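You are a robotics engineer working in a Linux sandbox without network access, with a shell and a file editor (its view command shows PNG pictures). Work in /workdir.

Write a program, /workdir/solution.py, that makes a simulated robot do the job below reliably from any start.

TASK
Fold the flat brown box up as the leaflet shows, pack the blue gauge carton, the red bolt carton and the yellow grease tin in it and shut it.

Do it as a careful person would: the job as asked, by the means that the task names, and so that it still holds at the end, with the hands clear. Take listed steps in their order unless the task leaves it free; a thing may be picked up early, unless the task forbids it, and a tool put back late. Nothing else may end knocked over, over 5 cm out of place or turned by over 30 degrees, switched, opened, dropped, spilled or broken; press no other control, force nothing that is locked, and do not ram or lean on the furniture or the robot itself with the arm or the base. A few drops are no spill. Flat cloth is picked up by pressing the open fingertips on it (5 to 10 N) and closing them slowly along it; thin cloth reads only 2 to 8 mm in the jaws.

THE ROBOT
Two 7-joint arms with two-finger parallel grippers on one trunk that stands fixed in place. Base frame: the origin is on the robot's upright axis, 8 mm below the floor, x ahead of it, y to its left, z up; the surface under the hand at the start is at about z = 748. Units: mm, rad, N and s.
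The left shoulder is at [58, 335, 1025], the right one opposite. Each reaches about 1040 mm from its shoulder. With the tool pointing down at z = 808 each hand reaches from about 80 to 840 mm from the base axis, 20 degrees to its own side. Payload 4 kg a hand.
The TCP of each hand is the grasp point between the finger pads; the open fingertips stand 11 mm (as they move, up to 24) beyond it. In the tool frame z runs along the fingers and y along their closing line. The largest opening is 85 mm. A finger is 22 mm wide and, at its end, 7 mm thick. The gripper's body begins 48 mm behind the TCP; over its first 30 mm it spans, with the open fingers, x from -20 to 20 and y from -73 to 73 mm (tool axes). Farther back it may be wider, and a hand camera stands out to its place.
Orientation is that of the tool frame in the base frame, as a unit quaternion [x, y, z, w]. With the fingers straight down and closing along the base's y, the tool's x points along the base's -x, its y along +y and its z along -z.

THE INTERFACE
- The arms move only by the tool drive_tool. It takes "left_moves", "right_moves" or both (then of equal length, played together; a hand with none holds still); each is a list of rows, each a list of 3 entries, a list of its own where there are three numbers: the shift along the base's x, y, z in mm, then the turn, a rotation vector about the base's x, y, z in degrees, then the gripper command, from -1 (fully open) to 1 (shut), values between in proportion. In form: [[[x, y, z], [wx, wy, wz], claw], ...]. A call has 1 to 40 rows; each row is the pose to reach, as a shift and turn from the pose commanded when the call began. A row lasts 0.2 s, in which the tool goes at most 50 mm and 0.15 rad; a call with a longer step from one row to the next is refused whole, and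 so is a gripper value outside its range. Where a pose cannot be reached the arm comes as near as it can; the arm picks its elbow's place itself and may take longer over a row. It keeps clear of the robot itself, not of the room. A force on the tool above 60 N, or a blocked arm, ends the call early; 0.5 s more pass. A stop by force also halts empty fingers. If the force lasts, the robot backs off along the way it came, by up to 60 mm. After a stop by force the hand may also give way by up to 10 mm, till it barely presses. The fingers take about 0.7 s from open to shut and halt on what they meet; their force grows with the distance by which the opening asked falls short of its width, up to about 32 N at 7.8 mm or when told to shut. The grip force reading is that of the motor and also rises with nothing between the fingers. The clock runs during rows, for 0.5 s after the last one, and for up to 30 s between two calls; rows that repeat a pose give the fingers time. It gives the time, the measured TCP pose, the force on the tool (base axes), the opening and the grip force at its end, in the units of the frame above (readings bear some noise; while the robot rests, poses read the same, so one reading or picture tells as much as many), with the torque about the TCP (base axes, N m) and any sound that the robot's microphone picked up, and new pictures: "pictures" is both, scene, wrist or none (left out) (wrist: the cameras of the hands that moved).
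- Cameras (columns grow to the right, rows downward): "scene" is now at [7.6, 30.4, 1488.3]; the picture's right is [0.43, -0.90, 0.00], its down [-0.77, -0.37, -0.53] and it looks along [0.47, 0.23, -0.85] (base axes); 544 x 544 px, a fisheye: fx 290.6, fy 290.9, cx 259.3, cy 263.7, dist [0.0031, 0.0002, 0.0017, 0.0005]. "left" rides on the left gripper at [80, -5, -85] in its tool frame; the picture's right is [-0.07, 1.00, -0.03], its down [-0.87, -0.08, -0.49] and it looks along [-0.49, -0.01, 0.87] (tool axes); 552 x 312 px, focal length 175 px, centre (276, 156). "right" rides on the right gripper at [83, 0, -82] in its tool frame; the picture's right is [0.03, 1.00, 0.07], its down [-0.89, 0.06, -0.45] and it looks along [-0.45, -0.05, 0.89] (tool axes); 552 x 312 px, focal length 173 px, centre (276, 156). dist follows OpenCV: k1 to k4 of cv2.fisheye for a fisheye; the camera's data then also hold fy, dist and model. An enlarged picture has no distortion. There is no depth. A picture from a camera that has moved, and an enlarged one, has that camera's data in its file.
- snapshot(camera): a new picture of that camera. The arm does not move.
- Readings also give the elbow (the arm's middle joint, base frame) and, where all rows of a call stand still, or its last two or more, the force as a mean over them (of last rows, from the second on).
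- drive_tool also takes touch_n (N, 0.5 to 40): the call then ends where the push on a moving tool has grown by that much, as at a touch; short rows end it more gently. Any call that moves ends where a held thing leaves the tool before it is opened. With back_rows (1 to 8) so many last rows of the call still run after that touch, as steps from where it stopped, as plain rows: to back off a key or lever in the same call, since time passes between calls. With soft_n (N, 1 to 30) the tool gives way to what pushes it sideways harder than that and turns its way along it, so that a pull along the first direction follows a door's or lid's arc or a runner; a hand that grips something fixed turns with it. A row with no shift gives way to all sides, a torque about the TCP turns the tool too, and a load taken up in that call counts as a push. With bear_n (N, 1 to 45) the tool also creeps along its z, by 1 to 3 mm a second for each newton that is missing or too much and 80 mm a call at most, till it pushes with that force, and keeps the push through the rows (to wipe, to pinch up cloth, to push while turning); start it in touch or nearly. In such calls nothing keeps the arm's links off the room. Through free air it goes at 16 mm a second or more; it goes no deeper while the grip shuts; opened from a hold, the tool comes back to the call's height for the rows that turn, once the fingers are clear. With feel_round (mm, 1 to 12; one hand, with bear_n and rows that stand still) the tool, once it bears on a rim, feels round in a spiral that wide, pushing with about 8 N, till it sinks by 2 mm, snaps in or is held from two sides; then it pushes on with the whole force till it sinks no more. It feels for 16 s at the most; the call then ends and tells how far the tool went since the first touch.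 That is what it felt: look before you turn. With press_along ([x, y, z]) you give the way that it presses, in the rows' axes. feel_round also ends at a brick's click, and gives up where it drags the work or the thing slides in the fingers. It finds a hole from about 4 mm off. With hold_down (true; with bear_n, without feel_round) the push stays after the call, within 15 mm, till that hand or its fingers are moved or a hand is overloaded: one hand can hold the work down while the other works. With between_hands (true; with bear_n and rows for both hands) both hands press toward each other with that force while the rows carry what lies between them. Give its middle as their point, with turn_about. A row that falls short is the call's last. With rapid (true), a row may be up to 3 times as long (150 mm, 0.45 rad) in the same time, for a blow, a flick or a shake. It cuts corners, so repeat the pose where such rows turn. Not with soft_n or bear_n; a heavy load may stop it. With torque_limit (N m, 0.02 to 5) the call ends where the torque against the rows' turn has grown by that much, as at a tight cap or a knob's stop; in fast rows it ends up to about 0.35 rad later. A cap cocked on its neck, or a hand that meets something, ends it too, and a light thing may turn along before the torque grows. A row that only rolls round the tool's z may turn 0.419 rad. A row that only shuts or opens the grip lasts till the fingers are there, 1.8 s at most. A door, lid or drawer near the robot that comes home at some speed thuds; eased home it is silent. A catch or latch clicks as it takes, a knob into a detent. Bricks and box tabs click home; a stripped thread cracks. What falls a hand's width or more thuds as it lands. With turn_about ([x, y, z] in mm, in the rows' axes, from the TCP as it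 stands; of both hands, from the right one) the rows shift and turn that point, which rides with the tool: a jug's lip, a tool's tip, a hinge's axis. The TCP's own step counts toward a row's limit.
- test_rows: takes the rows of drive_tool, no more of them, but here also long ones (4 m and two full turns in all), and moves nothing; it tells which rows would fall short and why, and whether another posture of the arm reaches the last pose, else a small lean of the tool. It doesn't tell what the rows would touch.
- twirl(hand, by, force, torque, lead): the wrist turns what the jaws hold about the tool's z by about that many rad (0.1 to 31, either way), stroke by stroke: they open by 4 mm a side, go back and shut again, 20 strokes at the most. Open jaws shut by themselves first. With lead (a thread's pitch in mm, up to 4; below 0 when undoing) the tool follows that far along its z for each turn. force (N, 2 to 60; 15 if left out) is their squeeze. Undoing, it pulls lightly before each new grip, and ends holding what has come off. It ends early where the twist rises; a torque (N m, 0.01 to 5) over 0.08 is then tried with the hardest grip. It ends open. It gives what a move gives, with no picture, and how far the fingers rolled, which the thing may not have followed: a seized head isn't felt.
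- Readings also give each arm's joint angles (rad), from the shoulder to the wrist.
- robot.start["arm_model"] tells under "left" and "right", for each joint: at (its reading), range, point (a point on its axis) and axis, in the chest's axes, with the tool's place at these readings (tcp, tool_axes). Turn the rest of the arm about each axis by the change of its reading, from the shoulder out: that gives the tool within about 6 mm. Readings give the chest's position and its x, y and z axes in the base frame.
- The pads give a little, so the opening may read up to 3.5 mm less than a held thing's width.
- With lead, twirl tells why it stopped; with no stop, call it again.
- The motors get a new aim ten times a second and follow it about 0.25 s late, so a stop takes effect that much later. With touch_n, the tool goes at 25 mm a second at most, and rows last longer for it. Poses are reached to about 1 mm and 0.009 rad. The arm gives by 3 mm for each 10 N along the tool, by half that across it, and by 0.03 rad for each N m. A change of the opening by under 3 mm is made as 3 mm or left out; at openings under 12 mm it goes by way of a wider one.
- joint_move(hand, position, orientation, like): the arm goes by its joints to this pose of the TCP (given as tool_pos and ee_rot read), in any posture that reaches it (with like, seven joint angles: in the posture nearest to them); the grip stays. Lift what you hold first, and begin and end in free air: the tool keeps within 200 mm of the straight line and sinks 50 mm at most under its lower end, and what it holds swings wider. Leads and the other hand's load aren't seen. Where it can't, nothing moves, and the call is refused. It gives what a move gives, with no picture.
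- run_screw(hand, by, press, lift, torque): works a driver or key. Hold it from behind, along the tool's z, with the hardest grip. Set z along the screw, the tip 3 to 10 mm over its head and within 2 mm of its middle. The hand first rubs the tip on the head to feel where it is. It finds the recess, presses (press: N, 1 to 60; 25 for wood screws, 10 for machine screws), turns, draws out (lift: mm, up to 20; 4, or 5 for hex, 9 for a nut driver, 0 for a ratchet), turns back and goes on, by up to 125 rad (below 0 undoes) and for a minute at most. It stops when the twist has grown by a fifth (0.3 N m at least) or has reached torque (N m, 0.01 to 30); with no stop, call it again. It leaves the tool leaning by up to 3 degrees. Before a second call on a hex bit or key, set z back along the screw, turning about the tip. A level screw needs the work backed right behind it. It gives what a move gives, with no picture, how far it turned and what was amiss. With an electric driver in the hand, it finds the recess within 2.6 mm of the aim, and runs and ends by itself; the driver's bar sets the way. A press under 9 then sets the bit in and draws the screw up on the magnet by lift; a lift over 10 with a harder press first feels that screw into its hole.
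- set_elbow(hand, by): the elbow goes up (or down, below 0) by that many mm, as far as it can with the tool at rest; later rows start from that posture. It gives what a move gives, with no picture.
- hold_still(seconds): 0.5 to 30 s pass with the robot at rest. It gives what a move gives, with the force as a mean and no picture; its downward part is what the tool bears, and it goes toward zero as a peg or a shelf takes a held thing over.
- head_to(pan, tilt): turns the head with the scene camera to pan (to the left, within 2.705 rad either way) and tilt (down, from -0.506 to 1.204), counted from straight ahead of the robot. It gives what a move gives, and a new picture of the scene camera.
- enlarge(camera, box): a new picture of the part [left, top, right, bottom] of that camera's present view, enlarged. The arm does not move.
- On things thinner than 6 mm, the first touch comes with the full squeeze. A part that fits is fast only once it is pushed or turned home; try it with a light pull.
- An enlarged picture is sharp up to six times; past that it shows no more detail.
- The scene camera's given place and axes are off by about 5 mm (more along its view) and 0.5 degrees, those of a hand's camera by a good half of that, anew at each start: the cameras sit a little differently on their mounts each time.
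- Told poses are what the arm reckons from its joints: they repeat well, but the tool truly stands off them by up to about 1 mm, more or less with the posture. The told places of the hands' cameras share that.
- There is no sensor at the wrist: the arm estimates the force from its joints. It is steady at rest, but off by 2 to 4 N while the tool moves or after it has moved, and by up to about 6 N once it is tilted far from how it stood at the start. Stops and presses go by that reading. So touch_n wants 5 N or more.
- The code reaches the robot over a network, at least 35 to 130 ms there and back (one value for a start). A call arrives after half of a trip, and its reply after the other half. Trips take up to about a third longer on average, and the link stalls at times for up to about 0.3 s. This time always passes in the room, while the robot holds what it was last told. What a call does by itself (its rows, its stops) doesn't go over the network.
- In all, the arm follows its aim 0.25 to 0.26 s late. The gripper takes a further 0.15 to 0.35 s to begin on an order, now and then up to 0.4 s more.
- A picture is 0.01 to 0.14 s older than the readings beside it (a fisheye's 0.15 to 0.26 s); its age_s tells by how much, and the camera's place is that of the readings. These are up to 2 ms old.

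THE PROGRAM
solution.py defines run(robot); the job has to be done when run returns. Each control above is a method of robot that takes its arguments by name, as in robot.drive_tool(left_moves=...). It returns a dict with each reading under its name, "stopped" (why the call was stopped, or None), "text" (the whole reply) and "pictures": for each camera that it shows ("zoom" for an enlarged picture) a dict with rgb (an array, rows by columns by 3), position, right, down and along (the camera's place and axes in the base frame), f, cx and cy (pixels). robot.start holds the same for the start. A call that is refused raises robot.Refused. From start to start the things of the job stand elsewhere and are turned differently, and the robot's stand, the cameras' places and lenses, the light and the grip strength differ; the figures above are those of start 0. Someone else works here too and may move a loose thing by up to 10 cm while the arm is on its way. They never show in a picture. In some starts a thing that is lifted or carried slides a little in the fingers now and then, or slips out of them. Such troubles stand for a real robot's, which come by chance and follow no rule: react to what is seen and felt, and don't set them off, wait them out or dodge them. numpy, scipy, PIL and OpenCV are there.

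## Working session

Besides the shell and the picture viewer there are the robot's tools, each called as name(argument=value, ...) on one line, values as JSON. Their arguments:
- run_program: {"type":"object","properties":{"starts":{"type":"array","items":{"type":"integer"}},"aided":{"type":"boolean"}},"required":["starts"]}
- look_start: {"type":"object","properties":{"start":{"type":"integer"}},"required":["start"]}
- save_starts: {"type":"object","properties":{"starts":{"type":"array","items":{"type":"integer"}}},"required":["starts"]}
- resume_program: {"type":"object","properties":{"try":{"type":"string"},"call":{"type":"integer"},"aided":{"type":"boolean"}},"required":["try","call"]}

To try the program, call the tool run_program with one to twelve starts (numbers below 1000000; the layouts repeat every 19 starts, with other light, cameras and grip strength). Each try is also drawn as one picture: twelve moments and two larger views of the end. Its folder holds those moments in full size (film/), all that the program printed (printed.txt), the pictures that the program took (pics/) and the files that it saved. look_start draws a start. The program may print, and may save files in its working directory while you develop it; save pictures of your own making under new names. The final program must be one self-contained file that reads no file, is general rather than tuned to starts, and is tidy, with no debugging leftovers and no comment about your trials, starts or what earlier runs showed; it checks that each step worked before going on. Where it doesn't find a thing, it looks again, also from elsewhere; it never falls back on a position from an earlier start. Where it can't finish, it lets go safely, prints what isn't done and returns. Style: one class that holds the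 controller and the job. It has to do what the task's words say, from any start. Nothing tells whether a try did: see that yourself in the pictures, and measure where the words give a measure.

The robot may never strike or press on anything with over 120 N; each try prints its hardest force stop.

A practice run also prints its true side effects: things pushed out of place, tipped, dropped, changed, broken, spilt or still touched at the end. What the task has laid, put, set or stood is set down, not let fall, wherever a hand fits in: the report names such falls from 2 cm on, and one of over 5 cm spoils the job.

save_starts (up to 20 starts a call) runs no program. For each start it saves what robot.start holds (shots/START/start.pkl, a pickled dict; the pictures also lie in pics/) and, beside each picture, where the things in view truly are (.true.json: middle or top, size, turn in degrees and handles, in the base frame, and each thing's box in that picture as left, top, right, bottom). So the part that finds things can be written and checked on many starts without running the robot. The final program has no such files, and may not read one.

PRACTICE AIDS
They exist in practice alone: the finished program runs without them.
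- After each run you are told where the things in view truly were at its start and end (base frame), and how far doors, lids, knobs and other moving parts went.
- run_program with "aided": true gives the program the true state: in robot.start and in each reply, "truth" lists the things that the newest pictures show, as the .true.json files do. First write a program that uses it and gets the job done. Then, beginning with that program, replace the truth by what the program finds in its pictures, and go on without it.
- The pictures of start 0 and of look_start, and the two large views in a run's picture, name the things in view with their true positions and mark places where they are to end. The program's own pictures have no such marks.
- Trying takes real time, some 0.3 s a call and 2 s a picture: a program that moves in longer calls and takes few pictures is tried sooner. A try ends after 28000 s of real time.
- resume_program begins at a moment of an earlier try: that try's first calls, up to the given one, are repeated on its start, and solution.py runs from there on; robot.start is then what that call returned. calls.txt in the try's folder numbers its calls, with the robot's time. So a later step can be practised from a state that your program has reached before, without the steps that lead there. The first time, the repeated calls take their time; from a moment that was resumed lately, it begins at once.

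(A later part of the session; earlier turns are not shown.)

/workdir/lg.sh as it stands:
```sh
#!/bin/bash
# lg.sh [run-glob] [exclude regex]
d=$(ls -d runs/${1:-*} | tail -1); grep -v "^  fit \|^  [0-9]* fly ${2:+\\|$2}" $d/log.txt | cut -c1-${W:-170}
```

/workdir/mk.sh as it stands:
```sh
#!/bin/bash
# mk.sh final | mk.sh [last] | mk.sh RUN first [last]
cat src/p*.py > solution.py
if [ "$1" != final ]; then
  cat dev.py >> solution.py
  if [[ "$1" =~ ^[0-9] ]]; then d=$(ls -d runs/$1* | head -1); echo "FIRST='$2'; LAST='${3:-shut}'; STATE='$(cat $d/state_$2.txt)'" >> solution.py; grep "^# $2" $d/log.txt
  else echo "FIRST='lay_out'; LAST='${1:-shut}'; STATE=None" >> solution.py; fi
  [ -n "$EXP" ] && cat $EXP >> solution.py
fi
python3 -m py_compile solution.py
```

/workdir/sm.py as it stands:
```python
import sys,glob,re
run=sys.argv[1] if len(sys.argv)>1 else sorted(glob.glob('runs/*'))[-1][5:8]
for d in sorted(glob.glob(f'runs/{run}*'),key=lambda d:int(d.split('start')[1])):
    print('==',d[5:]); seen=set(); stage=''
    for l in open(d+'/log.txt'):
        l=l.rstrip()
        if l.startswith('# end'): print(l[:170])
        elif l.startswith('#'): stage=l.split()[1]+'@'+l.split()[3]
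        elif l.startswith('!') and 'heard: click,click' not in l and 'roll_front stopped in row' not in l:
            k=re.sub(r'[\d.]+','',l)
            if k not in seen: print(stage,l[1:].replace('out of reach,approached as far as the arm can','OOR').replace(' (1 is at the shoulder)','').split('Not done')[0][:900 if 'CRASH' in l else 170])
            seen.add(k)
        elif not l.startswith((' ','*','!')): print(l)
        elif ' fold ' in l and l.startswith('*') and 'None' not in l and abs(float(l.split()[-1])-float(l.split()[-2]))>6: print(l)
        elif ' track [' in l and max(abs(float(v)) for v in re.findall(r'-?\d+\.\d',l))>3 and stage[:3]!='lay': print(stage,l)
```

```bash
cd /workdir; ./lg.sh 058_start0 " jaws " | sed -n '/^# shut/,$p' | cut -c1-160; grep " jaws " runs/058_start0/log.txt | awk '$5>0.7{printf "%s/%s/%s ", $3,$4,$5}'
```

```text
# shut call 311 t 802.5
  313 swing_lid r [-0.4,-73.1,41.2] F [0,1,4] [-1,-1,0] w 22.4   STOP 
  314 swing_lid r [-0.2,-73.4,40.3] F [-2,0,13] [-1,-1,0] w 23.6  F=90  
  316 swing_lid l [-0.7,77.2,128.1] F [-1,-1,-1] [-2,1,13] w 0.0  B=77 Lid=19  
  317 swing_lid l [-0.6,45.3,62.8] F [-2,0,2] [-2,1,13] w 80.4  LBe=90 RBe=90 B=90 Lid=56  
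  318 tuck_flap r [0.1,-119.3,87.2] F [0,1,-1] [-1,-2,2] w 22.4  F=89 Lid=55 box=[494,-56,750],-2,0  
  319 tuck_flap l [0.3,39.9,53.4] F [-3,-3,2] [0,1,-1] w 80.4  Lid=67  
  320 tuck_flap r [0.7,-70.7,56.7] F [0,-4,3] [-3,0,0] w 22.4  LBe=89 RBe=89 B=85 Lid=76 Fl=86 box=[494,-53,750],-2,0  
  321 tuck_flap l [0.5,39.7,49.7] F [-3,3,5] [2,-2,4] w 80.8  B=86 Lid=79 Fl=93  
  322 tuck_flap l [0.9,39.1,47.4] F [-2,3,6] [1,-2,2] w 81.2  Lid=80 Fl=92  
  323 tuck_flap l [1.0,39.0,46.4] F [-3,2,7] [0,-1,2] w 81.2  Lid=81  
  324 tuck_flap l [0.9,38.4,44.1] F [-3,2,7] [-1,0,2] w 81.2  Lid=83  
  325 tuck_flap r [0.0,-144.1,77.6] F [-1,1,-1] [-2,1,6] w 22.4    
! TXT 326 tuck_flap stopped in row 3 (left hand): the held thing left the tool; the commanded pose is now the measured one
  327 tuck_flap l [0.2,38.7,34.1] F [0,-3,2] [-1,1,-1] w 80.8  B=87 Lid=93 Lw=93 Rw=93 Fl=87  
  328 tuck_flap l [0.2,44.8,62.6] F [0,-2,0] [-1,1,-1] w 80.0  LBe=90 RBe=90 Fl=86 box=[493,-52,750],-2,0  
* 333 track [-0.1,0.7,-1.0] 0.4
* 333 fold lid 93 None
! The box is folded,packed and shut.
# end 333 853.8 Rs=89 RFe=90 RBe=90 T=84 B=87 Lid=93 Lw=93 Rw=93 Fl=86 box=[493,-52,750],-2,0 I=95 F=89 Ls=89 LFe=90 LBe=90
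47.38/47.6/1.0 47.08/47.6/1.1 46.78/47.6/2.3 36.3/36.4/1.3 35.7/36.4/1.5 35.4/36.4/3.2 49.59/50.0/0.9 48.99/50.0/1.8 48.69/50.0/2.5 45.49/50.0/19.1 
```

View /workdir/runs/058_start0/film.png

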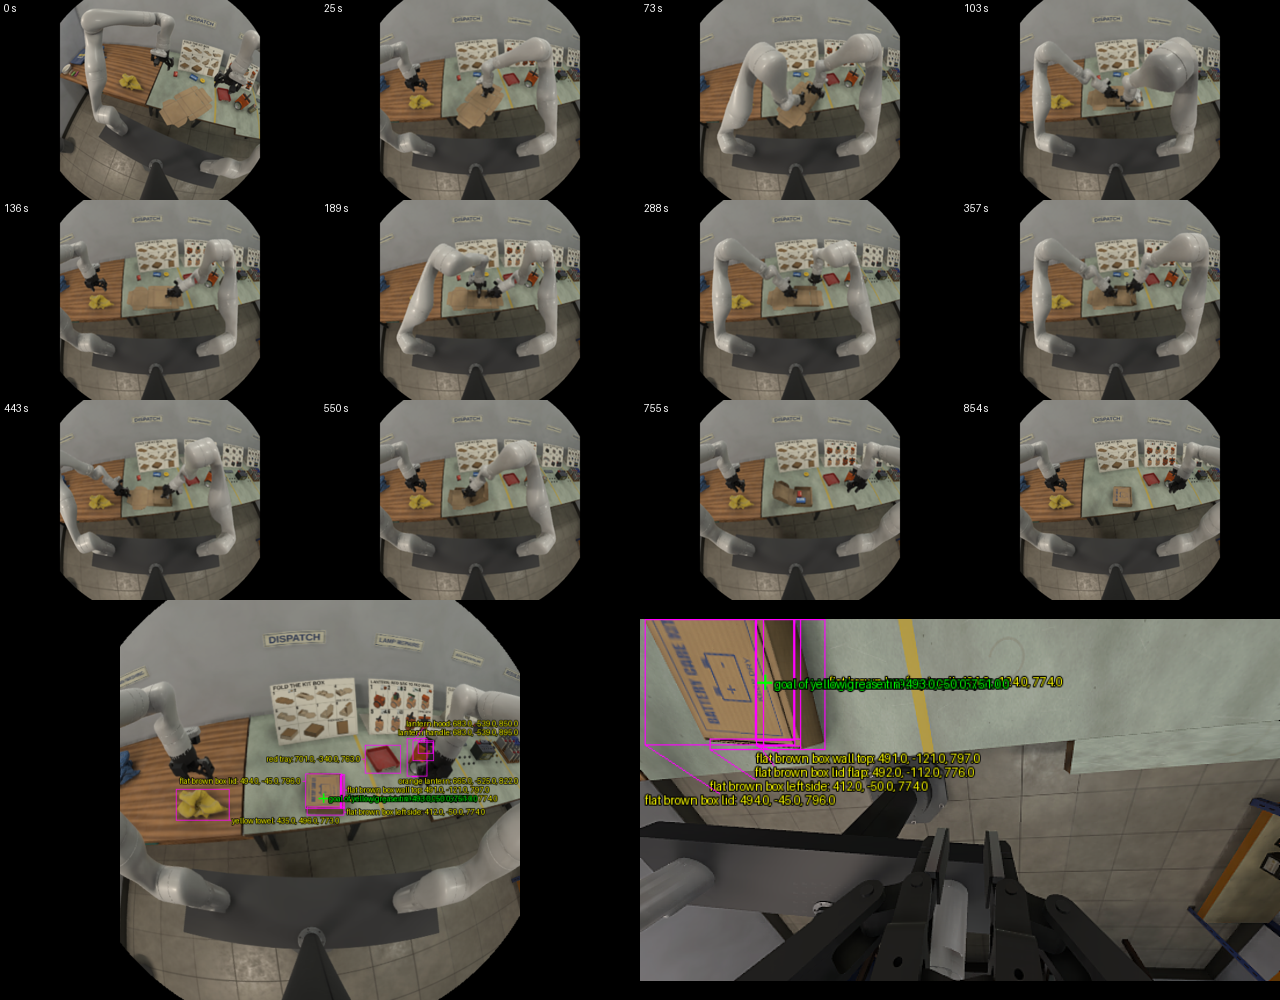

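```bash
cd /workdir && ./mk.sh && echo ok
```

```text
ok
```

run_program(starts=[0,1,2,3,13,18], aided=true)

```text
start 0: the program ran to its end; ended at 1013 s after 389 calls; force stops 0; side effects: none; picture: runs/059_start0/film.png
truly, at the start (base frame, mm): flat brown box middle [502.0, -74.0, 750.0], turned 54.0 degrees; blue gauge carton middle [757.0, -11.0, 759.0], turned 79.0 degrees; flat brown box inside top [501.0, -73.0, 751.0], turned 54.0 degrees; red bolt carton middle [714.0, 164.0, 757.0], turned -166.0 degrees; yellow grease tin middle [756.0, -99.0, 759.0], turned -109.0 degrees; flat brown box right lid wing middle [407.0, 114.0, 750.0], turned to 0.0 degrees (shut 90.0, open 0.0); flat brown box right back ear middle [488.0, 67.0, 750.0], turned to 0.0 degrees (shut 90.0, open 0.0); flat brown box left side middle [439.0, -159.0, 750.0], turned to 0.0 degrees (shut 90.0, open 0.0); flat brown box right side middle [564.0, 10.0, 750.0], turned to -0.0 degrees (shut 90.0, open 0.0); flat brown box lid middle [353.0, 36.0, 750.0], turned to -0.0 degrees (shut 90.0, open 0.0); flat brown box left back ear middle [363.0, -102.0, 750.0], turned to 0.0 degrees (shut 90.0, open 0.0); flat brown box left front ear middle [518.0, -216.0, 750.0], turned to -0.0 degrees (shut 90.0, open 0.0); flat brown box back wall middle [425.0, -18.0, 750.0], turned to -0.0 degrees (shut 90.0, open 0.0); flat brown box lid flap middle [284.0, 87.0, 750.0], turned to -0.0 degrees (shut 90.0, open 0.0); yellow towel middle [435.0, 496.0, 773.0], its own corners [[457.0, 509.0, 751.0], [495.0, 569.0, 765.0], [479.0, 565.0, 807.0], [421.0, 341.0, 757.0]], 23% lying open; flat brown box front wall middle [579.0, -131.0, 750.0], turned to -0.0 degrees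 (shut 90.0, open 0.0)
truly, at the end (base frame, mm): flat brown box middle [501.0, -54.0, 750.0], turned -2.0 degrees; flat brown box inside top [501.0, -52.0, 751.0], turned -2.0 degrees; red bolt carton middle [535.0, -29.0, 760.0], turned 179.0 degrees; yellow grease tin middle [532.0, -78.0, 762.0], turned 145.0 degrees; yellow towel middle [435.0, 496.0, 773.0], its own corners [[457.0, 509.0, 751.0], [495.0, 569.0, 765.0], [479.0, 565.0, 807.0], [421.0, 341.0, 757.0]], 23% lying open; flat brown box wall top middle [499.0, -123.0, 798.0], turned to 80.4 degrees (shut 90.0, open 0.0); flat brown box front wall middle [499.0, -126.0, 774.0], turned to 89.5 degrees (shut 90.0, open 0.0); lantern handle middle [683.0, -539.0, 895.0], turned -129.0 degrees; flat brown box inner wall middle [499.0, -119.0, 775.0], turned to 98.6 degrees (shut 90.0, open 0.0); flat brown box lid flap middle [499.0, -114.0, 777.0], turned to 86.5 degrees (shut 90.0, open 0.0); lantern hood middle [683.0, -539.0, 850.0], turned -129.0 degrees; orange lantern middle [665.0, -525.0, 822.0], turned -129.0 degrees; red tray middle [701.0, -340.0, 763.0], turned -72.0 degrees; flat brown box left side middle [419.0, -51.0, 774.0], turned to 89.2 degrees (shut 90.0, open 0.0); flat brown box left lid wing middle [426.0, -47.0, 779.0], turned to 94.2 degrees (shut 90.0, open 0.0); flat brown box lid middle [501.0, -47.0, 796.0], turned to 93.1 degrees (shut 90.0, open 0.0)
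truly, parts that move: flat brown box right lid wing turns from 90 (shut) to 0 (open) degrees: 0 at the start, 0 to 158.1 on the way, 93.8 at the end; flat brown box right back ear turns from 90 (shut) to 0 (open) degrees: 0 at the start, -5.9 to 140.1 on the way, 89.5 at the end; flat brown box left side turns from 90 (shut) to 0 (open) degrees: 0 at the start, 0 to 139.3 on the way, 89.2 at the end; flat brown box right side turns from 90 (shut) to 0 (open) degrees: -0 at the start, -0 to 137.3 on the way, 89.2 at the end; flat brown box lid turns from 90 (shut) to 0 (open) degrees: -0 at the start, -0.3 to 93.1 on the way, 93.1 at the end; flat brown box left back ear turns from 90 (shut) to 0 (open) degrees: 0 at the start, -10 to 141 on the way, 89.5 at the end; flat brown box left front ear turns from 90 (shut) to 0 (open) degrees: -0 at the start, -10.1 to 141.5 on the way, 89.6 at the end; flat brown box back wall turns from 90 (shut) to 0 (open) degrees: -0 at the start, -0.7 to 90.5 on the way, 87.3 at the end

start 1: the program ran to its end; ended at 950 s after 367 calls; force stops 0; side effects: none; picture: runs/059_start1/film.png
truly, at the start (base frame, mm): flat brown box middle [441.0, 189.0, 748.0], turned -19.0 degrees; blue gauge carton middle [592.0, -16.0, 757.0], turned -127.0 degrees; flat brown box inside top [442.0, 191.0, 750.0], turned -19.0 degrees; red bolt carton middle [546.0, -117.0, 756.0], turned 85.0 degrees; yellow grease tin middle [660.0, 103.0, 757.0], turned -50.0 degrees; red tray middle [534.0, -251.0, 762.0], turned -81.0 degrees; steel knurled nut middle [552.0, -385.0, 885.0], turned -18.0 degrees; lantern handle middle [593.0, -398.0, 894.0], turned -18.0 degrees; flat brown box right front ear middle [509.0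, 63.0, 748.0], turned to -0.0 degrees (shut 90.0, open 0.0); flat brown box back wall middle [472.0, 279.0, 748.0], turned to -0.0 degrees (shut 90.0, open 0.0); flat brown box lid middle [500.0, 364.0, 748.0], turned to 0.0 degrees (shut 90.0, open 0.0); flat brown box left back ear middle [372.0, 312.0, 748.0], turned to 0.0 degrees (shut 90.0, open 0.0); lantern hood middle [593.0, -398.0, 848.0], turned -18.0 degrees; flat brown box inner wall middle [393.0, 48.0, 748.0], turned to 0.0 degrees (shut 90.0, open 0.0); flat brown box left lid wing middle [412.0, 398.0, 748.0], turned to 0.0 degrees (shut 90.0, open 0.0); steel knurled nut middle [634.0, -411.0, 885.0], turned -18.0 degrees
truly, at the end (base frame, mm): flat brown box middle [420.0, 74.0, 748.0], turned -6.0 degrees; flat brown box inside top [420.0, 76.0, 750.0], turned -6.0 degrees; yellow grease tin middle [449.0, 46.0, 760.0], turned -123.0 degrees; steel knurled nut middle [552.0, -385.0, 885.0], turned -18.0 degrees; lantern handle middle [593.0, -398.0, 894.0], turned -18.0 degrees; lantern hood middle [593.0, -398.0, 848.0], turned -18.0 degrees; orange lantern middle [586.0, -420.0, 820.0], turned -18.0 degrees; red tray middle [534.0, -251.0, 762.0], turned -81.0 degrees; flat brown box left back ear middle [371.0, 148.0, 772.0], turned to 89.5 degrees (shut 90.0, open 0.0); flat brown box back wall middle [427.0, 146.0, 772.0], turned to 89.4 degrees (shut 90.0, open 0.0); yellow towel middle [311.0, 595.0, 771.0], its own corners [[333.0, 608.0, 750.0], [371.0, 667.0, 764.0], [355.0, 664.0, 805.0], [296.0, 441.0, 755.0]], 23% lying open; corroded battery middle [563.0, -583.0, 800.0], turned -131.0 degrees; flat brown box lid middle [420.0, 80.0, 795.0], turned to 90.6 degrees (shut 90.0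, open 0.0); flat brown box left lid wing middle [345.0, 84.0, 778.0], turned to 94.3 degrees (shut 90.0, open 0.0); flat brown box left side middle [338.0, 82.0, 772.0], turned to 89.1 degrees (shut 90.0, open 0.0); flat brown box right lid wing middle [495.0, 70.0, 778.0], turned to 96.4 degrees (shut 90.0, open 0.0)
truly, parts that move: flat brown box right front ear turns from 90 (shut) to 0 (open) degrees: -0 at the start, -10.8 to 139.7 on the way, 89.6 at the end; flat brown box back wall turns from 90 (shut) to 0 (open) degrees: -0 at the start, -0.6 to 90.6 on the way, 89.4 at the end; flat brown box lid turns from 90 (shut) to 0 (open) degrees: 0 at the start, 0 to 90.6 on the way, 90.6 at the end; flat brown box left back ear turns from 90 (shut) to 0 (open) degrees: 0 at the start, -11.3 to 142.4 on the way, 89.5 at the end; flat brown box inner wall turns from 90 (shut) to 0 (open) degrees: 0 at the start, 0 to 109.5 on the way, 98.5 at the end; flat brown box left lid wing turns from 90 (shut) to 0 (open) degrees: 0 at the start, 0 to 157.4 on the way, 94.3 at the end; flat brown box lid flap turns from 90 (shut) to 0 (open) degrees: 0 at the start, -2.8 to 106.6 on the way, 89.5 at the end; flat brown box left side turns from 90 (shut) to 0 (open) degrees: -0 at the start, -0 to 139.9 on the way, 89.1 at the end

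start 2: the program ran to its end; ended at 808 s after 352 calls; force stops 0; side effects: none; picture: runs/059_start2/film.png
truly, at the start (base frame, mm): flat brown box middle [495.0, -83.0, 743.0], turned 42.0 degrees; blue gauge carton middle [740.0, -162.0, 752.0], turned -89.0 degrees; flat brown box inside top [494.0, -82.0, 745.0], turned 42.0 degrees; red bolt carton middle [712.0, -39.0, 752.0], turned -128.0 degrees; yellow grease tin middle [652.0, 188.0, 752.0], turned -13.0 degrees; flat brown box left front ear middle [482.0, -226.0, 743.0], turned to -0.0 degrees (shut 90.0, open 0.0); flat brown box front wall middle [559.0, -154.0, 743.0], turned to -0.0 degrees (shut 90.0, open 0.0); flat brown box wall top middle [577.0, -174.0, 743.0], turned to -0.0 degrees (shut 90.0, open 0.0); flat brown box left side middle [417.0, -154.0, 743.0], turned to 0.0 degrees (shut 90.0, open 0.0); flat brown box inner wall middle [594.0, -194.0, 743.0], turned to 0.0 degrees (shut 90.0, open 0.0); flat brown box right lid wing middle [440.0, 120.0, 743.0], turned to 0.0 degrees (shut 90.0, open 0.0); flat brown box right back ear middle [510.0, 57.0, 743.0], turned to 0.0 degrees (shut 90.0, open 0.0); flat brown box left back ear middle [354.0, -83.0, 743.0], turned to 0.0 degrees (shut 90.0, open 0.0); flat brown box right front ear middle [638.0, -86.0, 743.0], turned to -0.0 degrees (shut 90.0, open 0.0); flat brown box lid middle [372.0, 55.0, 743.0], turned to -0.0 degrees (shut 90.0, open 0.0); flat brown box lid flap middle [315.0, 118.0, 743.0], turned to 0.0 degrees (shut 90.0, open 0.0)
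truly, at the end (base frame, mm): flat brown box middle [492.0, -64.0, 743.0], turned 0.0 degrees; blue gauge carton middle [459.0, -48.0, 755.0], turned 90.0 degrees; flat brown box inside top [492.0, -63.0, 745.0], turned 0.0 degrees; red bolt carton middle [525.0, -38.0, 755.0], turned -180.0 degrees; yellow grease tin middle [652.0, 188.0, 752.0], turned -13.0 degrees; yellow towel middle [357.0, 471.0, 766.0], its own corners [[378.0, 485.0, 744.0], [412.0, 548.0, 759.0], [395.0, 543.0, 800.0], [355.0, 315.0, 750.0]], 23% lying open; flat brown box lid flap middle [492.0, 144.0, 879.0], turned to 45.8 degrees (shut 90.0, open 0.0); flat brown box wall top middle [492.0, -133.0, 791.0], turned to 80.3 degrees (shut 90.0, open 0.0); flat brown box left front ear middle [439.0, -133.0, 767.0], turned to 89.8 degrees (shut 90.0, open 0.0); flat brown box left lid wing middle [415.0, 85.0, 831.0], turned to 92.4 degrees (shut 90.0, open 0.0); flat brown box front wall middle [492.0, -136.0, 767.0], turned to 89.5 degrees (shut 90.0, open 0.0); flat brown box lid middle [492.0, 95.0, 816.0], turned to 6.0 degrees (shut 90.0, open 0.0); flat brown box inner wall middle [492.0, -129.0, 768.0], turned to 98.7 degrees (shut 90.0, open 0.0); flat brown box right front ear middle [545.0, -133.0, 767.0], turned to 89.8 degrees (shut 90.0, open 0.0); flat brown box right lid wing middle [568.0, 85.0, 831.0], turned to 93.5 degrees (shut 90.0, open 0.0); flat brown box left side middle [410.0, -65.0, 767.0], turned to 88.7 degrees (shut 90.0, open 0.0)
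truly, parts that move: flat brown box left front ear turns from 90 (shut) to 0 (open) degrees: -0 at the start, -6.5 to 141.4 on the way, 89.8 at the end; flat brown box front wall turns from 90 (shut) to 0 (open) degrees: -0 at the start, -0 to 91.9 on the way, 89.5 at the end; flat brown box wall top turns from 90 (shut) to 0 (open) degrees: -0 at the start, -0 to 99.4 on the way, 80.3 at the end; flat brown box left side turns from 90 (shut) to 0 (open) degrees: 0 at the start, 0 to 137.6 on the way, 88.7 at the end; flat brown box inner wall turns from 90 (shut) to 0 (open) degrees: 0 at the start, 0 to 109.1 on the way, 98.7 at the end; flat brown box right lid wing turns from 90 (shut) to 0 (open) degrees: 0 at the start, 0 to 156.1 on the way, 93.5 at the end; flat brown box right back ear turns from 90 (shut) to 0 (open) degrees: 0 at the start, -6.8 to 139.4 on the way, 83.7 at the end; flat brown box left back ear turns from 90 (shut) to 0 (open) degrees: 0 at the start, -6.5 to 140.2 on the way, 83.7 at the end

start 3: the program ran to its end; ended at 527 s after 182 calls; force stops 1, the hardest at 60 N; side effects: none; picture: runs/059_start3/film.png
truly, at the start (base frame, mm): flat brown box middle [504.0, 65.0, 735.0], turned 28.0 degrees; blue gauge carton middle [746.0, 10.0, 744.0], turned -27.0 degrees; flat brown box inside top [503.0, 66.0, 737.0], turned 28.0 degrees; red bolt carton middle [697.0, 110.0, 743.0], turned 8.0 degrees; yellow grease tin middle [788.0, 279.0, 744.0], turned -175.0 degrees; flat brown box right lid wing middle [500.0, 276.0, 735.0], turned to 0.0 degrees (shut 90.0, open 0.0); flat brown box inner wall middle [573.0, -67.0, 735.0], turned to 0.0 degrees (shut 90.0, open 0.0); flat brown box left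 front ear middle [457.0, -70.0, 735.0], turned to -0.0 degrees (shut 90.0, open 0.0); flat brown box wall top middle [561.0, -43.0, 735.0], turned to 0.0 degrees (shut 90.0, open 0.0); flat brown box front wall middle [548.0, -19.0, 735.0], turned to -0.0 degrees (shut 90.0, open 0.0); yellow towel middle [387.0, 508.0, 758.0], its own corners [[408.0, 522.0, 736.0], [446.0, 582.0, 751.0], [430.0, 578.0, 792.0], [375.0, 354.0, 742.0]], 23% lying open; flat brown box right back ear middle [553.0, 198.0, 735.0], turned to 0.0 degrees (shut 90.0, open 0.0); flat brown box lid flap middle [378.0, 304.0, 735.0], turned to 0.0 degrees (shut 90.0, open 0.0); flat brown box lid middle [418.0, 229.0, 735.0], turned to 0.0 degrees (shut 90.0, open 0.0); flat brown box left side middle [411.0, 16.0, 735.0], turned to 0.0 degrees (shut 90.0, open 0.0); flat brown box right front ear middle [642.0, 28.0, 735.0], turned to -0.0 degrees (shut 90.0, open 0.0)
truly, at the end (base frame, mm): flat brown box middle [495.0, -3.0, 735.0], turned -1.0 degrees; blue gauge carton middle [746.0, 10.0, 744.0], turned -27.0 degrees; flat brown box inside top [495.0, -1.0, 737.0], turned -1.0 degrees; red bolt carton middle [697.0, 110.0, 743.0], turned 8.0 degrees; yellow grease tin middle [788.0, 279.0, 744.0], turned -175.0 degrees; yellow towel middle [387.0, 508.0, 758.0], its own corners [[408.0, 522.0, 736.0], [446.0, 582.0, 751.0], [430.0, 578.0, 792.0], [375.0, 354.0, 742.0]], 23% lying open; flat brown box lid flap middle [502.0, 268.0, 735.0], turned to 0.0 degrees (shut 90.0, open 0.0); flat brown box left lid wing middle [405.0, 188.0, 735.0], turned to 0.1 degrees (shut 90.0, open 0.0); flat brown box inner wall middle [492.0, -125.0, 786.0], turned to 38.9 degrees (shut 90.0, open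 0.0); flat brown box lid middle [500.0, 183.0, 735.0], turned to -0.3 degrees (shut 90.0, open 0.0); flat brown box wall top middle [492.0, -118.0, 761.0], turned to 7.7 degrees (shut 90.0, open 0.0); flat brown box left front ear middle [426.0, -83.0, 767.0], turned to 62.4 degrees (shut 90.0, open 0.0); flat brown box right lid wing middle [595.0, 183.0, 735.0], turned to 0.2 degrees (shut 90.0, open 0.0); flat brown box left back ear middle [430.0, 72.0, 767.0], turned to 79.5 degrees (shut 90.0, open 0.0); flat brown box front wall middle [493.0, -95.0, 747.0], turned to 30.5 degrees (shut 90.0, open 0.0); red tray middle [685.0, -330.0, 748.0], turned -128.0 degrees
truly, parts that move: flat brown box right lid wing turns from 90 (shut) to 0 (open) degrees: 0 at the start, 0 to 0.2 on the way, 0.2 at the end; flat brown box inner wall turns from 90 (shut) to 0 (open) degrees: 0 at the start, 0 to 76.4 on the way, 38.9 at the end; flat brown box left front ear turns from 90 (shut) to 0 (open) degrees: -0 at the start, -6.6 to 85.4 on the way, 62.4 at the end; flat brown box wall top turns from 90 (shut) to 0 (open) degrees: 0 at the start, 0 to 18.7 on the way, 7.7 at the end; flat brown box front wall turns from 90 (shut) to 0 (open) degrees: -0 at the start, -0 to 69.3 on the way, 30.5 at the end; flat brown box right back ear turns from 90 (shut) to 0 (open) degrees: 0 at the start, -6.8 to 138.7 on the way, 79.6 at the end; flat brown box lid flap turns from 90 (shut) to 0 (open) degrees: 0 at the start, 0 to 0 on the way, 0 at the end; flat brown box lid turns from 90 (shut) to 0 (open) degrees: 0 at the start, -0.3 to 0 on the way, -0.3 at the end

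start 13: the program ran to its end; ended at 912 s after 379 calls; force stops 0; side effects: none; picture: runs/059_start13/film.png
truly, at the start (base frame, mm): flat brown box middle [634.0, 48.0, 745.0], turned 2.0 degrees; blue gauge carton middle [805.0, 53.0, 753.0], turned 90.0 degrees; flat brown box inside top [634.0, 50.0, 746.0], turned 2.0 degrees; red bolt carton middle [684.0, -208.0, 753.0], turned -9.0 degrees; yellow grease tin middle [840.0, 213.0, 753.0], turned 11.0 degrees; flat brown box left lid wing middle [532.0, 232.0, 745.0], turned to 0.0 degrees (shut 90.0, open 0.0); flat brown box left back ear middle [525.0, 138.0, 745.0], turned to 0.0 degrees (shut 90.0, open 0.0); flat brown box lid middle [626.0, 233.0, 745.0], turned to -0.0 degrees (shut 90.0, open 0.0); flat brown box back wall middle [630.0, 143.0, 745.0], turned to -0.0 degrees (shut 90.0, open 0.0); flat brown box left side middle [529.0, 44.0, 745.0], turned to -0.0 degrees (shut 90.0, open 0.0); flat brown box lid flap middle [623.0, 319.0, 745.0], turned to 0.0 degrees (shut 90.0, open 0.0); red tray middle [556.0, -294.0, 759.0], turned -54.0 degrees; flat brown box left front ear middle [533.0, -54.0, 745.0], turned to -0.0 degrees (shut 90.0, open 0.0); flat brown box right lid wing middle [721.0, 240.0, 745.0], turned to 0.0 degrees (shut 90.0, open 0.0); flat brown box inner wall middle [641.0, -100.0, 745.0], turned to 0.0 degrees (shut 90.0, open 0.0); flat brown box right back ear middle [735.0, 147.0, 745.0], turned to 0.0 degrees (shut 90.0, open 0.0)
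truly, at the end (base frame, mm): flat brown box middle [549.0, 11.0, 745.0], turned -10.0 degrees; blue gauge carton middle [519.0, 31.0, 756.0], turned 80.0 degrees; flat brown box inside top [549.0, 13.0, 746.0], turned -10.0 degrees; red bolt carton middle [585.0, 31.0, 756.0], turned -12.0 degrees; yellow grease tin middle [785.0, 170.0, 753.0], turned -87.0 degrees; steel knurled nut middle [548.0, -501.0, 881.0], turned -128.0 degrees; lantern handle middle [522.0, -535.0, 890.0], turned -128.0 degrees; steel knurled nut middle [495.0, -569.0, 881.0], turned -128.0 degrees; lantern hood middle [522.0, -535.0, 845.0], turned -128.0 degrees; flat brown box lid flap middle [586.0, 218.0, 880.0], turned to 48.7 degrees (shut 90.0, open 0.0); flat brown box left lid wing middle [502.0, 172.0, 833.0], turned to 95.9 degrees (shut 90.0, open 0.0); orange lantern middle [504.0, -521.0, 817.0], turned -128.0 degrees; red tray middle [556.0, -294.0, 759.0], turned -54.0 degrees; flat brown box lid middle [577.0, 167.0, 818.0], turned to -0.5 degrees (shut 90.0, open 0.0); corroded battery middle [402.0, -668.0, 796.0], turned -161.0 degrees; flat brown box right lid wing middle [650.0, 145.0, 834.0], turned to 94.6 degrees (shut 90.0, open 0.0)
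truly, parts that move: flat brown box left lid wing turns from 90 (shut) to 0 (open) degrees: 0 at the start, 0 to 159.9 on the way, 95.9 at the end; flat brown box left back ear turns from 90 (shut) to 0 (open) degrees: 0 at the start, -8.4 to 141.5 on the way, 84.6 at the end; flat brown box lid turns from 90 (shut) to 0 (open) degrees: -0 at the start, -0.5 to 2.4 on the way, -0.5 at the end; flat brown box back wall turns from 90 (shut) to 0 (open) degrees: -0 at the start, -0 to 90.6 on the way, 40.5 at the end; flat brown box left side turns from 90 (shut) to 0 (open) degrees: -0 at the start, -0 to 138.5 on the way, 88.7 at the end; flat brown box lid flap turns from 90 (shut) to 0 (open) degrees: 0 at the start, -2.8 to 101.8 on the way, 48.7 at the end; flat brown box left front ear turns from 90 (shut) to 0 (open) degrees: -0 at the start, -8.4 to 143 on the way, 89.6 at the end; flat brown box right lid wing turns from 90 (shut) to 0 (open) degrees: 0 at the start, 0 to 157.9 on the way, 94.6 at the end

start 18: the program ran to its end; ended at 896 s after 348 calls; force stops 0; side effects: none; picture: runs/059_start18/film.png
truly, at the start (base frame, mm): flat brown box middle [449.0, 53.0, 750.0], turned 168.0 degrees; blue gauge carton middle [708.0, -129.0, 758.0], turned -98.0 degrees; flat brown box inside top [448.0, 52.0, 752.0], turned 168.0 degrees; red bolt carton middle [651.0, 134.0, 758.0], turned 115.0 degrees; yellow grease tin middle [701.0, 9.0, 759.0], turned 143.0 degrees; flat brown box left lid wing middle [503.0, -150.0, 750.0], turned to 0.0 degrees (shut 90.0, open 0.0); flat brown box left back ear middle [532.0, -61.0, 750.0], turned to 0.0 degrees (shut 90.0, open 0.0); flat brown box lid middle [411.0, -128.0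, 750.0], turned to 0.0 degrees (shut 90.0, open 0.0); flat brown box back wall middle [429.0, -40.0, 750.0], turned to -0.0 degrees (shut 90.0, open 0.0); flat brown box lid flap middle [393.0, -212.0, 750.0], turned to 0.0 degrees (shut 90.0, open 0.0); flat brown box wall top middle [473.0, 173.0, 750.0], turned to -0.0 degrees (shut 90.0, open 0.0); flat brown box right front ear middle [366.0, 170.0, 750.0], turned to -0.0 degrees (shut 90.0, open 0.0); flat brown box inner wall middle [479.0, 199.0, 750.0], turned to 0.0 degrees (shut 90.0, open 0.0); flat brown box front wall middle [468.0, 147.0, 750.0], turned to -0.0 degrees (shut 90.0, open 0.0); flat brown box left side middle [551.0, 32.0, 750.0], turned to -0.0 degrees (shut 90.0, open 0.0); flat brown box right side middle [346.0, 75.0, 750.0], turned to -0.0 degrees (shut 90.0, open 0.0)
truly, at the end (base frame, mm): flat brown box middle [481.0, 7.0, 750.0], turned -178.0 degrees; flat brown box inside top [481.0, 5.0, 752.0], turned -178.0 degrees; yellow grease tin middle [512.0, 31.0, 762.0], turned -95.0 degrees; steel knurled nut middle [504.0, -553.0, 886.0], turned -97.0 degrees; lantern handle middle [499.0, -595.0, 896.0], turned -97.0 degrees; lantern hood middle [499.0, -595.0, 850.0], turned -97.0 degrees; yellow towel middle [539.0, 515.0, 773.0], its own corners [[563.0, 522.0, 751.0], [615.0, 570.0, 766.0], [598.0, 571.0, 807.0], [486.0, 369.0, 757.0]], 23% lying open; steel knurled nut middle [494.0, -638.0, 886.0], turned -97.0 degrees; orange lantern middle [476.0, -593.0, 822.0], turned -97.0 degrees; red tray middle [616.0, -371.0, 763.0], turned -105.0 degrees; flat brown box wall top middle [478.0, 75.0, 798.0], turned to 80.6 degrees (shut 90.0, open 0.0); flat brown box front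 wall middle [478.0, 79.0, 774.0], turned to 89.5 degrees (shut 90.0, open 0.0); flat brown box inner wall middle [478.0, 71.0, 775.0], turned to 98.4 degrees (shut 90.0, open 0.0); flat brown box lid flap middle [479.0, 67.0, 775.0], turned to 85.6 degrees (shut 90.0, open 0.0); flat brown box back wall middle [483.0, -66.0, 774.0], turned to 87.4 degrees (shut 90.0, open 0.0); flat brown box lid middle [481.0, 0.0, 795.0], turned to 94.1 degrees (shut 90.0, open 0.0)
truly, parts that move: flat brown box left lid wing turns from 90 (shut) to 0 (open) degrees: 0 at the start, 0 to 160.3 on the way, 95.7 at the end; flat brown box left back ear turns from 90 (shut) to 0 (open) degrees: 0 at the start, -7 to 140.9 on the way, 89.5 at the end; flat brown box lid turns from 90 (shut) to 0 (open) degrees: 0 at the start, -0.8 to 94.1 on the way, 94.1 at the end; flat brown box back wall turns from 90 (shut) to 0 (open) degrees: -0 at the start, -0.2 to 90.6 on the way, 87.4 at the end; flat brown box lid flap turns from 90 (shut) to 0 (open) degrees: 0 at the start, -2.4 to 116.7 on the way, 85.6 at the end; flat brown box wall top turns from 90 (shut) to 0 (open) degrees: -0 at the start, -0 to 97 on the way, 80.6 at the end; flat brown box right front ear turns from 90 (shut) to 0 (open) degrees: -0 at the start, -9.5 to 139.8 on the way, 89.6 at the end; flat brown box inner wall turns from 90 (shut) to 0 (open) degrees: 0 at the start, 0 to 105.3 on the way, 98.4 at the end
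```

```bash
cd /workdir; python3 sm.py 059 | cut -c1-200
```

```text
== 059_start0
fold_front@107  lock the front wall: the inner wall is not between the fingers
fold_front@107  lock the front wall: not yet done
* 132 fold front wall 38 31.0
* 145 fold front wall 36 27.0
pack@280  TXT 283 fly right hand OOR: row 27 (row 27: joint 4 at its end; short by 11.0 mm and 0.035 rad)
shut@368  The box is folded,packed and shut.
# end 389 1012.7 Ls=89 LFe=90 LBe=90 F=90 T=80 I=99 B=87 Lw=94 Rw=94 Fl=86 box=[501,-54,750],-2,0 Rs=89 RFe=90 RBe=90 Lid=93
== 059_start1
fold_front@109  lock the front wall: the inner wall is not between the fingers
fold_front@109  lock the front wall: not yet done
shut@347  The box is folded,packed and shut.
# end 367 950.2 Ls=89 RFe=90 LBe=90 B=89 Lid=91 Lw=94 Rw=96 Fl=90 box=[420,74,748],-6,0 Rs=89 LFe=90 RBe=90 F=90 T=80 I=98
== 059_start2
fold_front@106  lock the front wall: the inner wall is not between the fingers
fold_front@106  lock the front wall: not yet done
pack@249  Gave up: not in the box: yellow grease tin. 
# end 352 803.0 Ls=89 Rs=89 LFe=90 RFe=90 LBe=84 F=90 T=80 I=99 B=36 Rw=94 box=[492,-64,743],0,0 Fl=46 RBe=84 Lid=6 Lw=92
== 059_start3
fold_ears@77  TXT 103 sweep stopped in row 16 (left hand): the force on the tool passed its limit at 60 N (the readings are from after the stop); the commanded pose is now the measure
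fold_ears@77  fold the near front ear in: the arm was stopped: stopped in row 16 (left hand): the force on the tool passed its limit at 60 N (the readings are from after the stop); th
fold_front@106  lock the front wall: the inner wall is not between the fingers
fold_front@106  lock the front wall: not yet done
fold_front@106  TXT 162 set_jaws stopped in row 6 (right hand): the held thing left the tool; the commanded pose is now the measured one
fold_front@106  Gave up: could not lock the front wall. 
# end 182 526.5 LFe=62 RBe=80 F=30 T=8 I=39 B=0 Lid=0 Lw=0 Rw=0 Fl=0 box=[495,-3,735],-1,0 LBe=80 Ls=66 Rs=76 RFe=80
== 059_start13
pack@229  TXT 346 fly stopped in row 5 (left hand): the held thing left the tool; the commanded pose is now the measured one
pack@229  pack the yellow grease tin: it slipped out of the fingers
pack@229  Gave up: not in the box: yellow grease tin. 
# end 379 905.8 Ls=89 LFe=90 LBe=85 F=90 T=80 I=98 Lid=0 Lw=96 Fl=49 box=[549,11,745],-10,0 Rs=89 RFe=90 RBe=85 B=40 Rw=95
== 059_start18
fold_lid_parts@175  fold the near wing: not yet done
shut@328  The box is folded,packed and shut.
# end 348 896.2 Ls=89 RFe=90 LBe=90 F=90 T=81 I=98 B=87 Lid=94 Lw=96 Fl=86 box=[481,7,750],-178,0 Rs=89 LFe=90 RBe=90 Rw=94
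```

```bash
cd /workdir; for s in 0 1 2 13 18; do echo == $s; grep -h " curl_front " runs/059_start$s/log.txt | head -5 | sed -E 's/ +/ /g; s/box=.*//; s/(Ls|Rs|LFe|RFe)=[0-9]+ //g; s/\] \[[-0-9,]+\] w/] w/' | cut -c1-100; done; ./lg.sh 059_start3 | sed -n '/^# fold_ears/,/^# fold_front/p' | tail -16 | cut -c1-250; grep " fly " runs/059_start3/log.txt | sed -n '/ 9[0-9] \| 10[0-9] /p' | cut -c1-170
```

```text
== 0
 121 curl_front r [0.0,-143.8,14.7] F [1,0,-1] w 42.0 
 122 curl_front r [0.3,-58.3,95.1] F [1,-2,2] w 42.4 F=68 T=27 I=14 
 123 curl_front r [0.4,-74.1,58.3] F [1,1,5] w 44.8 F=40 T=70 I=20 
 124 curl_front r [-0.1,-92.8,52.1] F [1,-7,7] w 24.4 F=29 T=83 I=13 
 134 curl_front r [-0.8,-144.2,14.0] F [0,0,1] w 41.6 F=14 T=33 I=5 
== 1
 123 curl_front r [0.5,-143.5,14.7] F [1,0,-1] w 42.0 
 124 curl_front r [0.3,-56.8,95.1] F [-1,-1,2] w 42.0 F=67 T=20 I=24 
 125 curl_front r [1.5,-75.3,59.2] F [1,-1,5] w 43.7 F=63 T=25 I=28 
 126 curl_front r [1.6,-89.4,65.8] F [-4,-11,32] w 24.4 F=75 T=12 I=4 
 136 curl_front r [0.4,-144.5,14.2] F [1,0,0] w 41.6 F=18 T=7 I=10 
== 2
 120 curl_front r [0.4,-142.6,14.3] F [0,-1,-1] w 42.0 
 121 curl_front r [0.2,-57.4,95.2] F [2,-1,0] w 42.0 F=68 T=26 I=14 
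 122 curl_front r [-0.6,-74.5,57.4] F [1,-3,2] w 44.0 F=46 T=62 I=19 
 123 curl_front r [-0.6,-94.3,52.2] F [-1,-9,9] w 28.8 F=34 T=75 I=11 
 133 curl_front r [0.1,-145.1,14.0] F [2,-1,0] w 42.5 F=15 T=27 I=5 
== 13
 121 curl_front r [-0.3,-142.2,13.8] F [-2,-3,-2] w 42.1 
 122 curl_front r [0.2,-56.6,95.4] F [0,-4,-1] w 42.1 F=68 T=27 I=12 
 123 curl_front r [0.5,-75.0,57.9] F [-1,-5,2] w 43.7 T=25 I=9 
 124 curl_front r [-0.4,-88.6,49.9] F [-2,-5,1] w 2.7 F=66 T=18 I=5 
 125 curl_front r [-0.7,-114.4,17.7] F [-1,0,3] w 2.7 F=14 T=91 I=16 
== 18
 121 curl_front l [0.2,-141.0,14.6] F [1,-1,-1] w 42.0 
 122 curl_front l [0.5,-54.9,95.7] F [-1,-3,1] w 42.0 F=71 T=22 I=13 
 123 curl_front l [-0.0,-75.1,55.8] F [1,-2,0] w 42.0 F=61 T=14 I=7 
 124 curl_front l [0.1,-87.8,49.7] F [1,-4,0] w 2.8 F=67 T=15 
 125 curl_front l [0.5,-114.3,18.1] F [1,-1,4] w 2.8 F=14 T=89 I=17 
* 89 track [-1.8,-1.2,-0.2] -0.7
* 89 fold near back ear 77 79.7
  90 release_hold r [-1.2,-24.6,16.8] F [1,0,-1] [0,-1,1] w 0.0    
* 92 track [-1.3,-1.2,-0.2] -0.7
  94 hold l [0.2,49.2,3.2] F [-9,7,36] [0,-1,0] w 0.0    
* 95 track [-1.3,-1.2,-0.2] -0.7
  97 sweep r [47.6,-43.6,24.8] F [0,0,0] [-8,6,36] w 0.0  Rs=81 RFe=139 F=0  
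  99 sweep r [57.2,-99.9,24.9] F [0,0,-1] [-7,6,36] w 0.0  Rs=78 RFe=80 box=[490,-17,735],0,0  
* 101 track [-1.6,-0.7,-0.2] -0.1
* 101 fold far front ear 80 80.3
! TXT 103 sweep stopped in row 16 (left hand): the force on the tool passed its limit at 60 N (the readings are from after the stop); the commanded pose is now the measur
  103 sweep r [-47.5,-85.5,24.9] F [0,-1,0] [-2,0,6] w 0.0  Ls=80 LFe=85 box=[491,-16,735],0,0 STOP 
! fold the near front ear in: the arm was stopped: stopped in row 16 (left hand): the force on the tool passed its limit at 60 N (the readings are from after the stop); t
* 106 track [-1.1,-1.5,-0.2] -0.1
* 106 fold near front ear 64 62.5
# fold_front call 106 t 308.2
  91 fly r [-89.4,-351.1,220.9] F [0,0,0] [0,-1,1] w 0.0    [-9,9,-3,109,0,61,5]
  93 fly l [0.1,49.1,13.9] F [-1,-1,1] [1,-1,0] w 0.0    [7,47,-14,105,-45,25,24]
  96 fly r [114.6,-103.5,25.0] F [1,1,0] [-9,7,36] w 0.0  box=[490,-16,735],0,0  [18,52,-4,74,4,53,-23]
  100 fly r [-91.0,-350.7,221.0] F [1,0,0] [-7,6,36] w 0.0  box=[491,-17,735],0,0  [-6,9,0,109,0,61,6]
  102 fly r [-114.5,-102.7,24.4] F [1,-1,0] [-7,5,36] w 0.0    [29,34,-4,118,6,26,-39]
  104 fly r [-90.1,-352.1,220.3] F [1,1,-1] [-1,0,5] w 0.0  Ls=79 LFe=62  [-4,9,3,109,0,61,7]
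  105 fly r [-88.8,-350.2,220.4] F [1,1,0] [-1,0,4] w 0.0    [-4,8,2,110,0,60,7]
  108 fly r [-0.4,-107.2,27.0] F [2,0,-1] [-1,0,4] w 84.9    [21,42,-3,101,-1,34,-22]
```

```bash
cd /workdir && sed -n '/grip yellow/,$p' runs/059_start13/log.txt | grep -v "^  fit" | awk '!/ jaws / || $5>0.7' | head -16 | cut -c1-150; sed -n '/^# fold_lid_parts/,/^# pack/p' runs/059_start18/log.txt | grep -A14 "fold far wing" | grep pry | cut -c1-130; grep -B3 -A2 "TXT 283" runs/059_start0/log.txt | cut -c1-150
```

```text
* grip yellow grease tin ('left',[6.1,345.0,17.0,37.1])
  327 fly l [240.4,245.9,49.3] F [-1,0,0] [-1,-2,-1] w 85.0    [12,66,15,41,-19,56,14]
* 328 yellow [-0.3,-2.8] [-2.4,-3.3] 
  329 fly l [251.9,248.6,50.1] F [-1,0,1] [-1,-2,-1] w 85.0    [11,68,15,35,-18,59,13]
* 330 yellow [0.2,-2.3] [-2.6,-3.3] 
  331 pick_up l [252.0,249.1,34.0] F [0,0,1] [-1,-2,-1] w 56.2    
  332 pick_up l [251.8,249.2,7.5] F [0,0,0] [-1,-2,-1] w 56.2    
  343 jaws 42.72 43.7 2.8
  344 jaws 39.52 43.7 16.5
  345 pack_article l [252.7,249.3,30.4] F [0,2,-1] [-1,-2,-1] w 43.3 16.2   
! TXT 346 fly stopped in row 5 (left hand): the held thing left the tool; the commanded pose is now the measured one
  346 fly l [231.5,193.2,62.9] F [0,-1,0] [-1,-2,-1] w 39.8   STOP [12,67,9,33,-15,67,32]
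! pack the yellow grease tin: it slipped out of the fingers
  347 fly l [-209.4,325.9,222.3] F [0,-1,1] [-1,-1,-1] w 39.8    [12,8,21,109,-3,62,10]
* 348 track [-1.7,-0.3,-1.8] -0.5
* 349 yellow None
  204 pry r [-82.2,205.5,22.7] F [2,-1,1] [-4,-4,34] w 85.1    
  205 pry r [-80.1,205.8,5.5] F [1,-1,0] [-4,-4,34] w 85.1    
  206 pry r [-79.6,205.5,3.2] F [2,-1,0] [-4,-4,34] w 85.1   STOP 
  207 pry r [-73.5,205.1,2.8] F [-1,-1,1] [-3,-4,34] w 85.1   STOP 
  208 pry r [-56.3,205.1,22.8] F [2,0,-1] [-1,-3,34] w 85.1  box=[487,-15,794],179,38  
  209 pry r [-81.9,204.9,11.9] F [2,0,0] [0,-3,34] w 85.1    
  210 pry r [-81.2,205.3,5.2] F [1,-1,2] [-1,-3,34] w 85.1  I=98  
  211 pry r [-81.3,204.6,3.6] F [1,-1,1] [-1,-3,34] w 85.1   STOP 
  212 pry r [-69.7,205.4,3.0] F [1,-2,0] [-1,-3,34] w 85.1   STOP 
  213 pry r [-47.0,204.9,33.8] F [1,-1,-1] [-1,-3,34] w 85.1    
  214 pry r [-75.7,205.0,18.9] F [1,0,-1] [-1,-3,35] w 85.1    
* 282 red [-2.7,-0.7] [-10.0,-1.0] 1.8
* 282 yellow [-3.6,0.9] [-5.3,-6.9] 
* grip blue gauge carton ('right',[6.6,79.0,17.0,46.6])
! TXT 283 fly right hand out of reach,approached as far as the arm can: row 27 (row 27: joint 4 at its end (1 is at the shoulder); short by 11.0 mm an
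  283 fly r [243.8,45.4,190.7] F [0,0,2] [1,1,2] w 85.2    [18,70,3,3,-17,96,56]
  284 fly r [252.0,53.3,49.8] F [0,0,1] [1,1,2] w 85.2    [18,73,1,24,-17,74,63]
```

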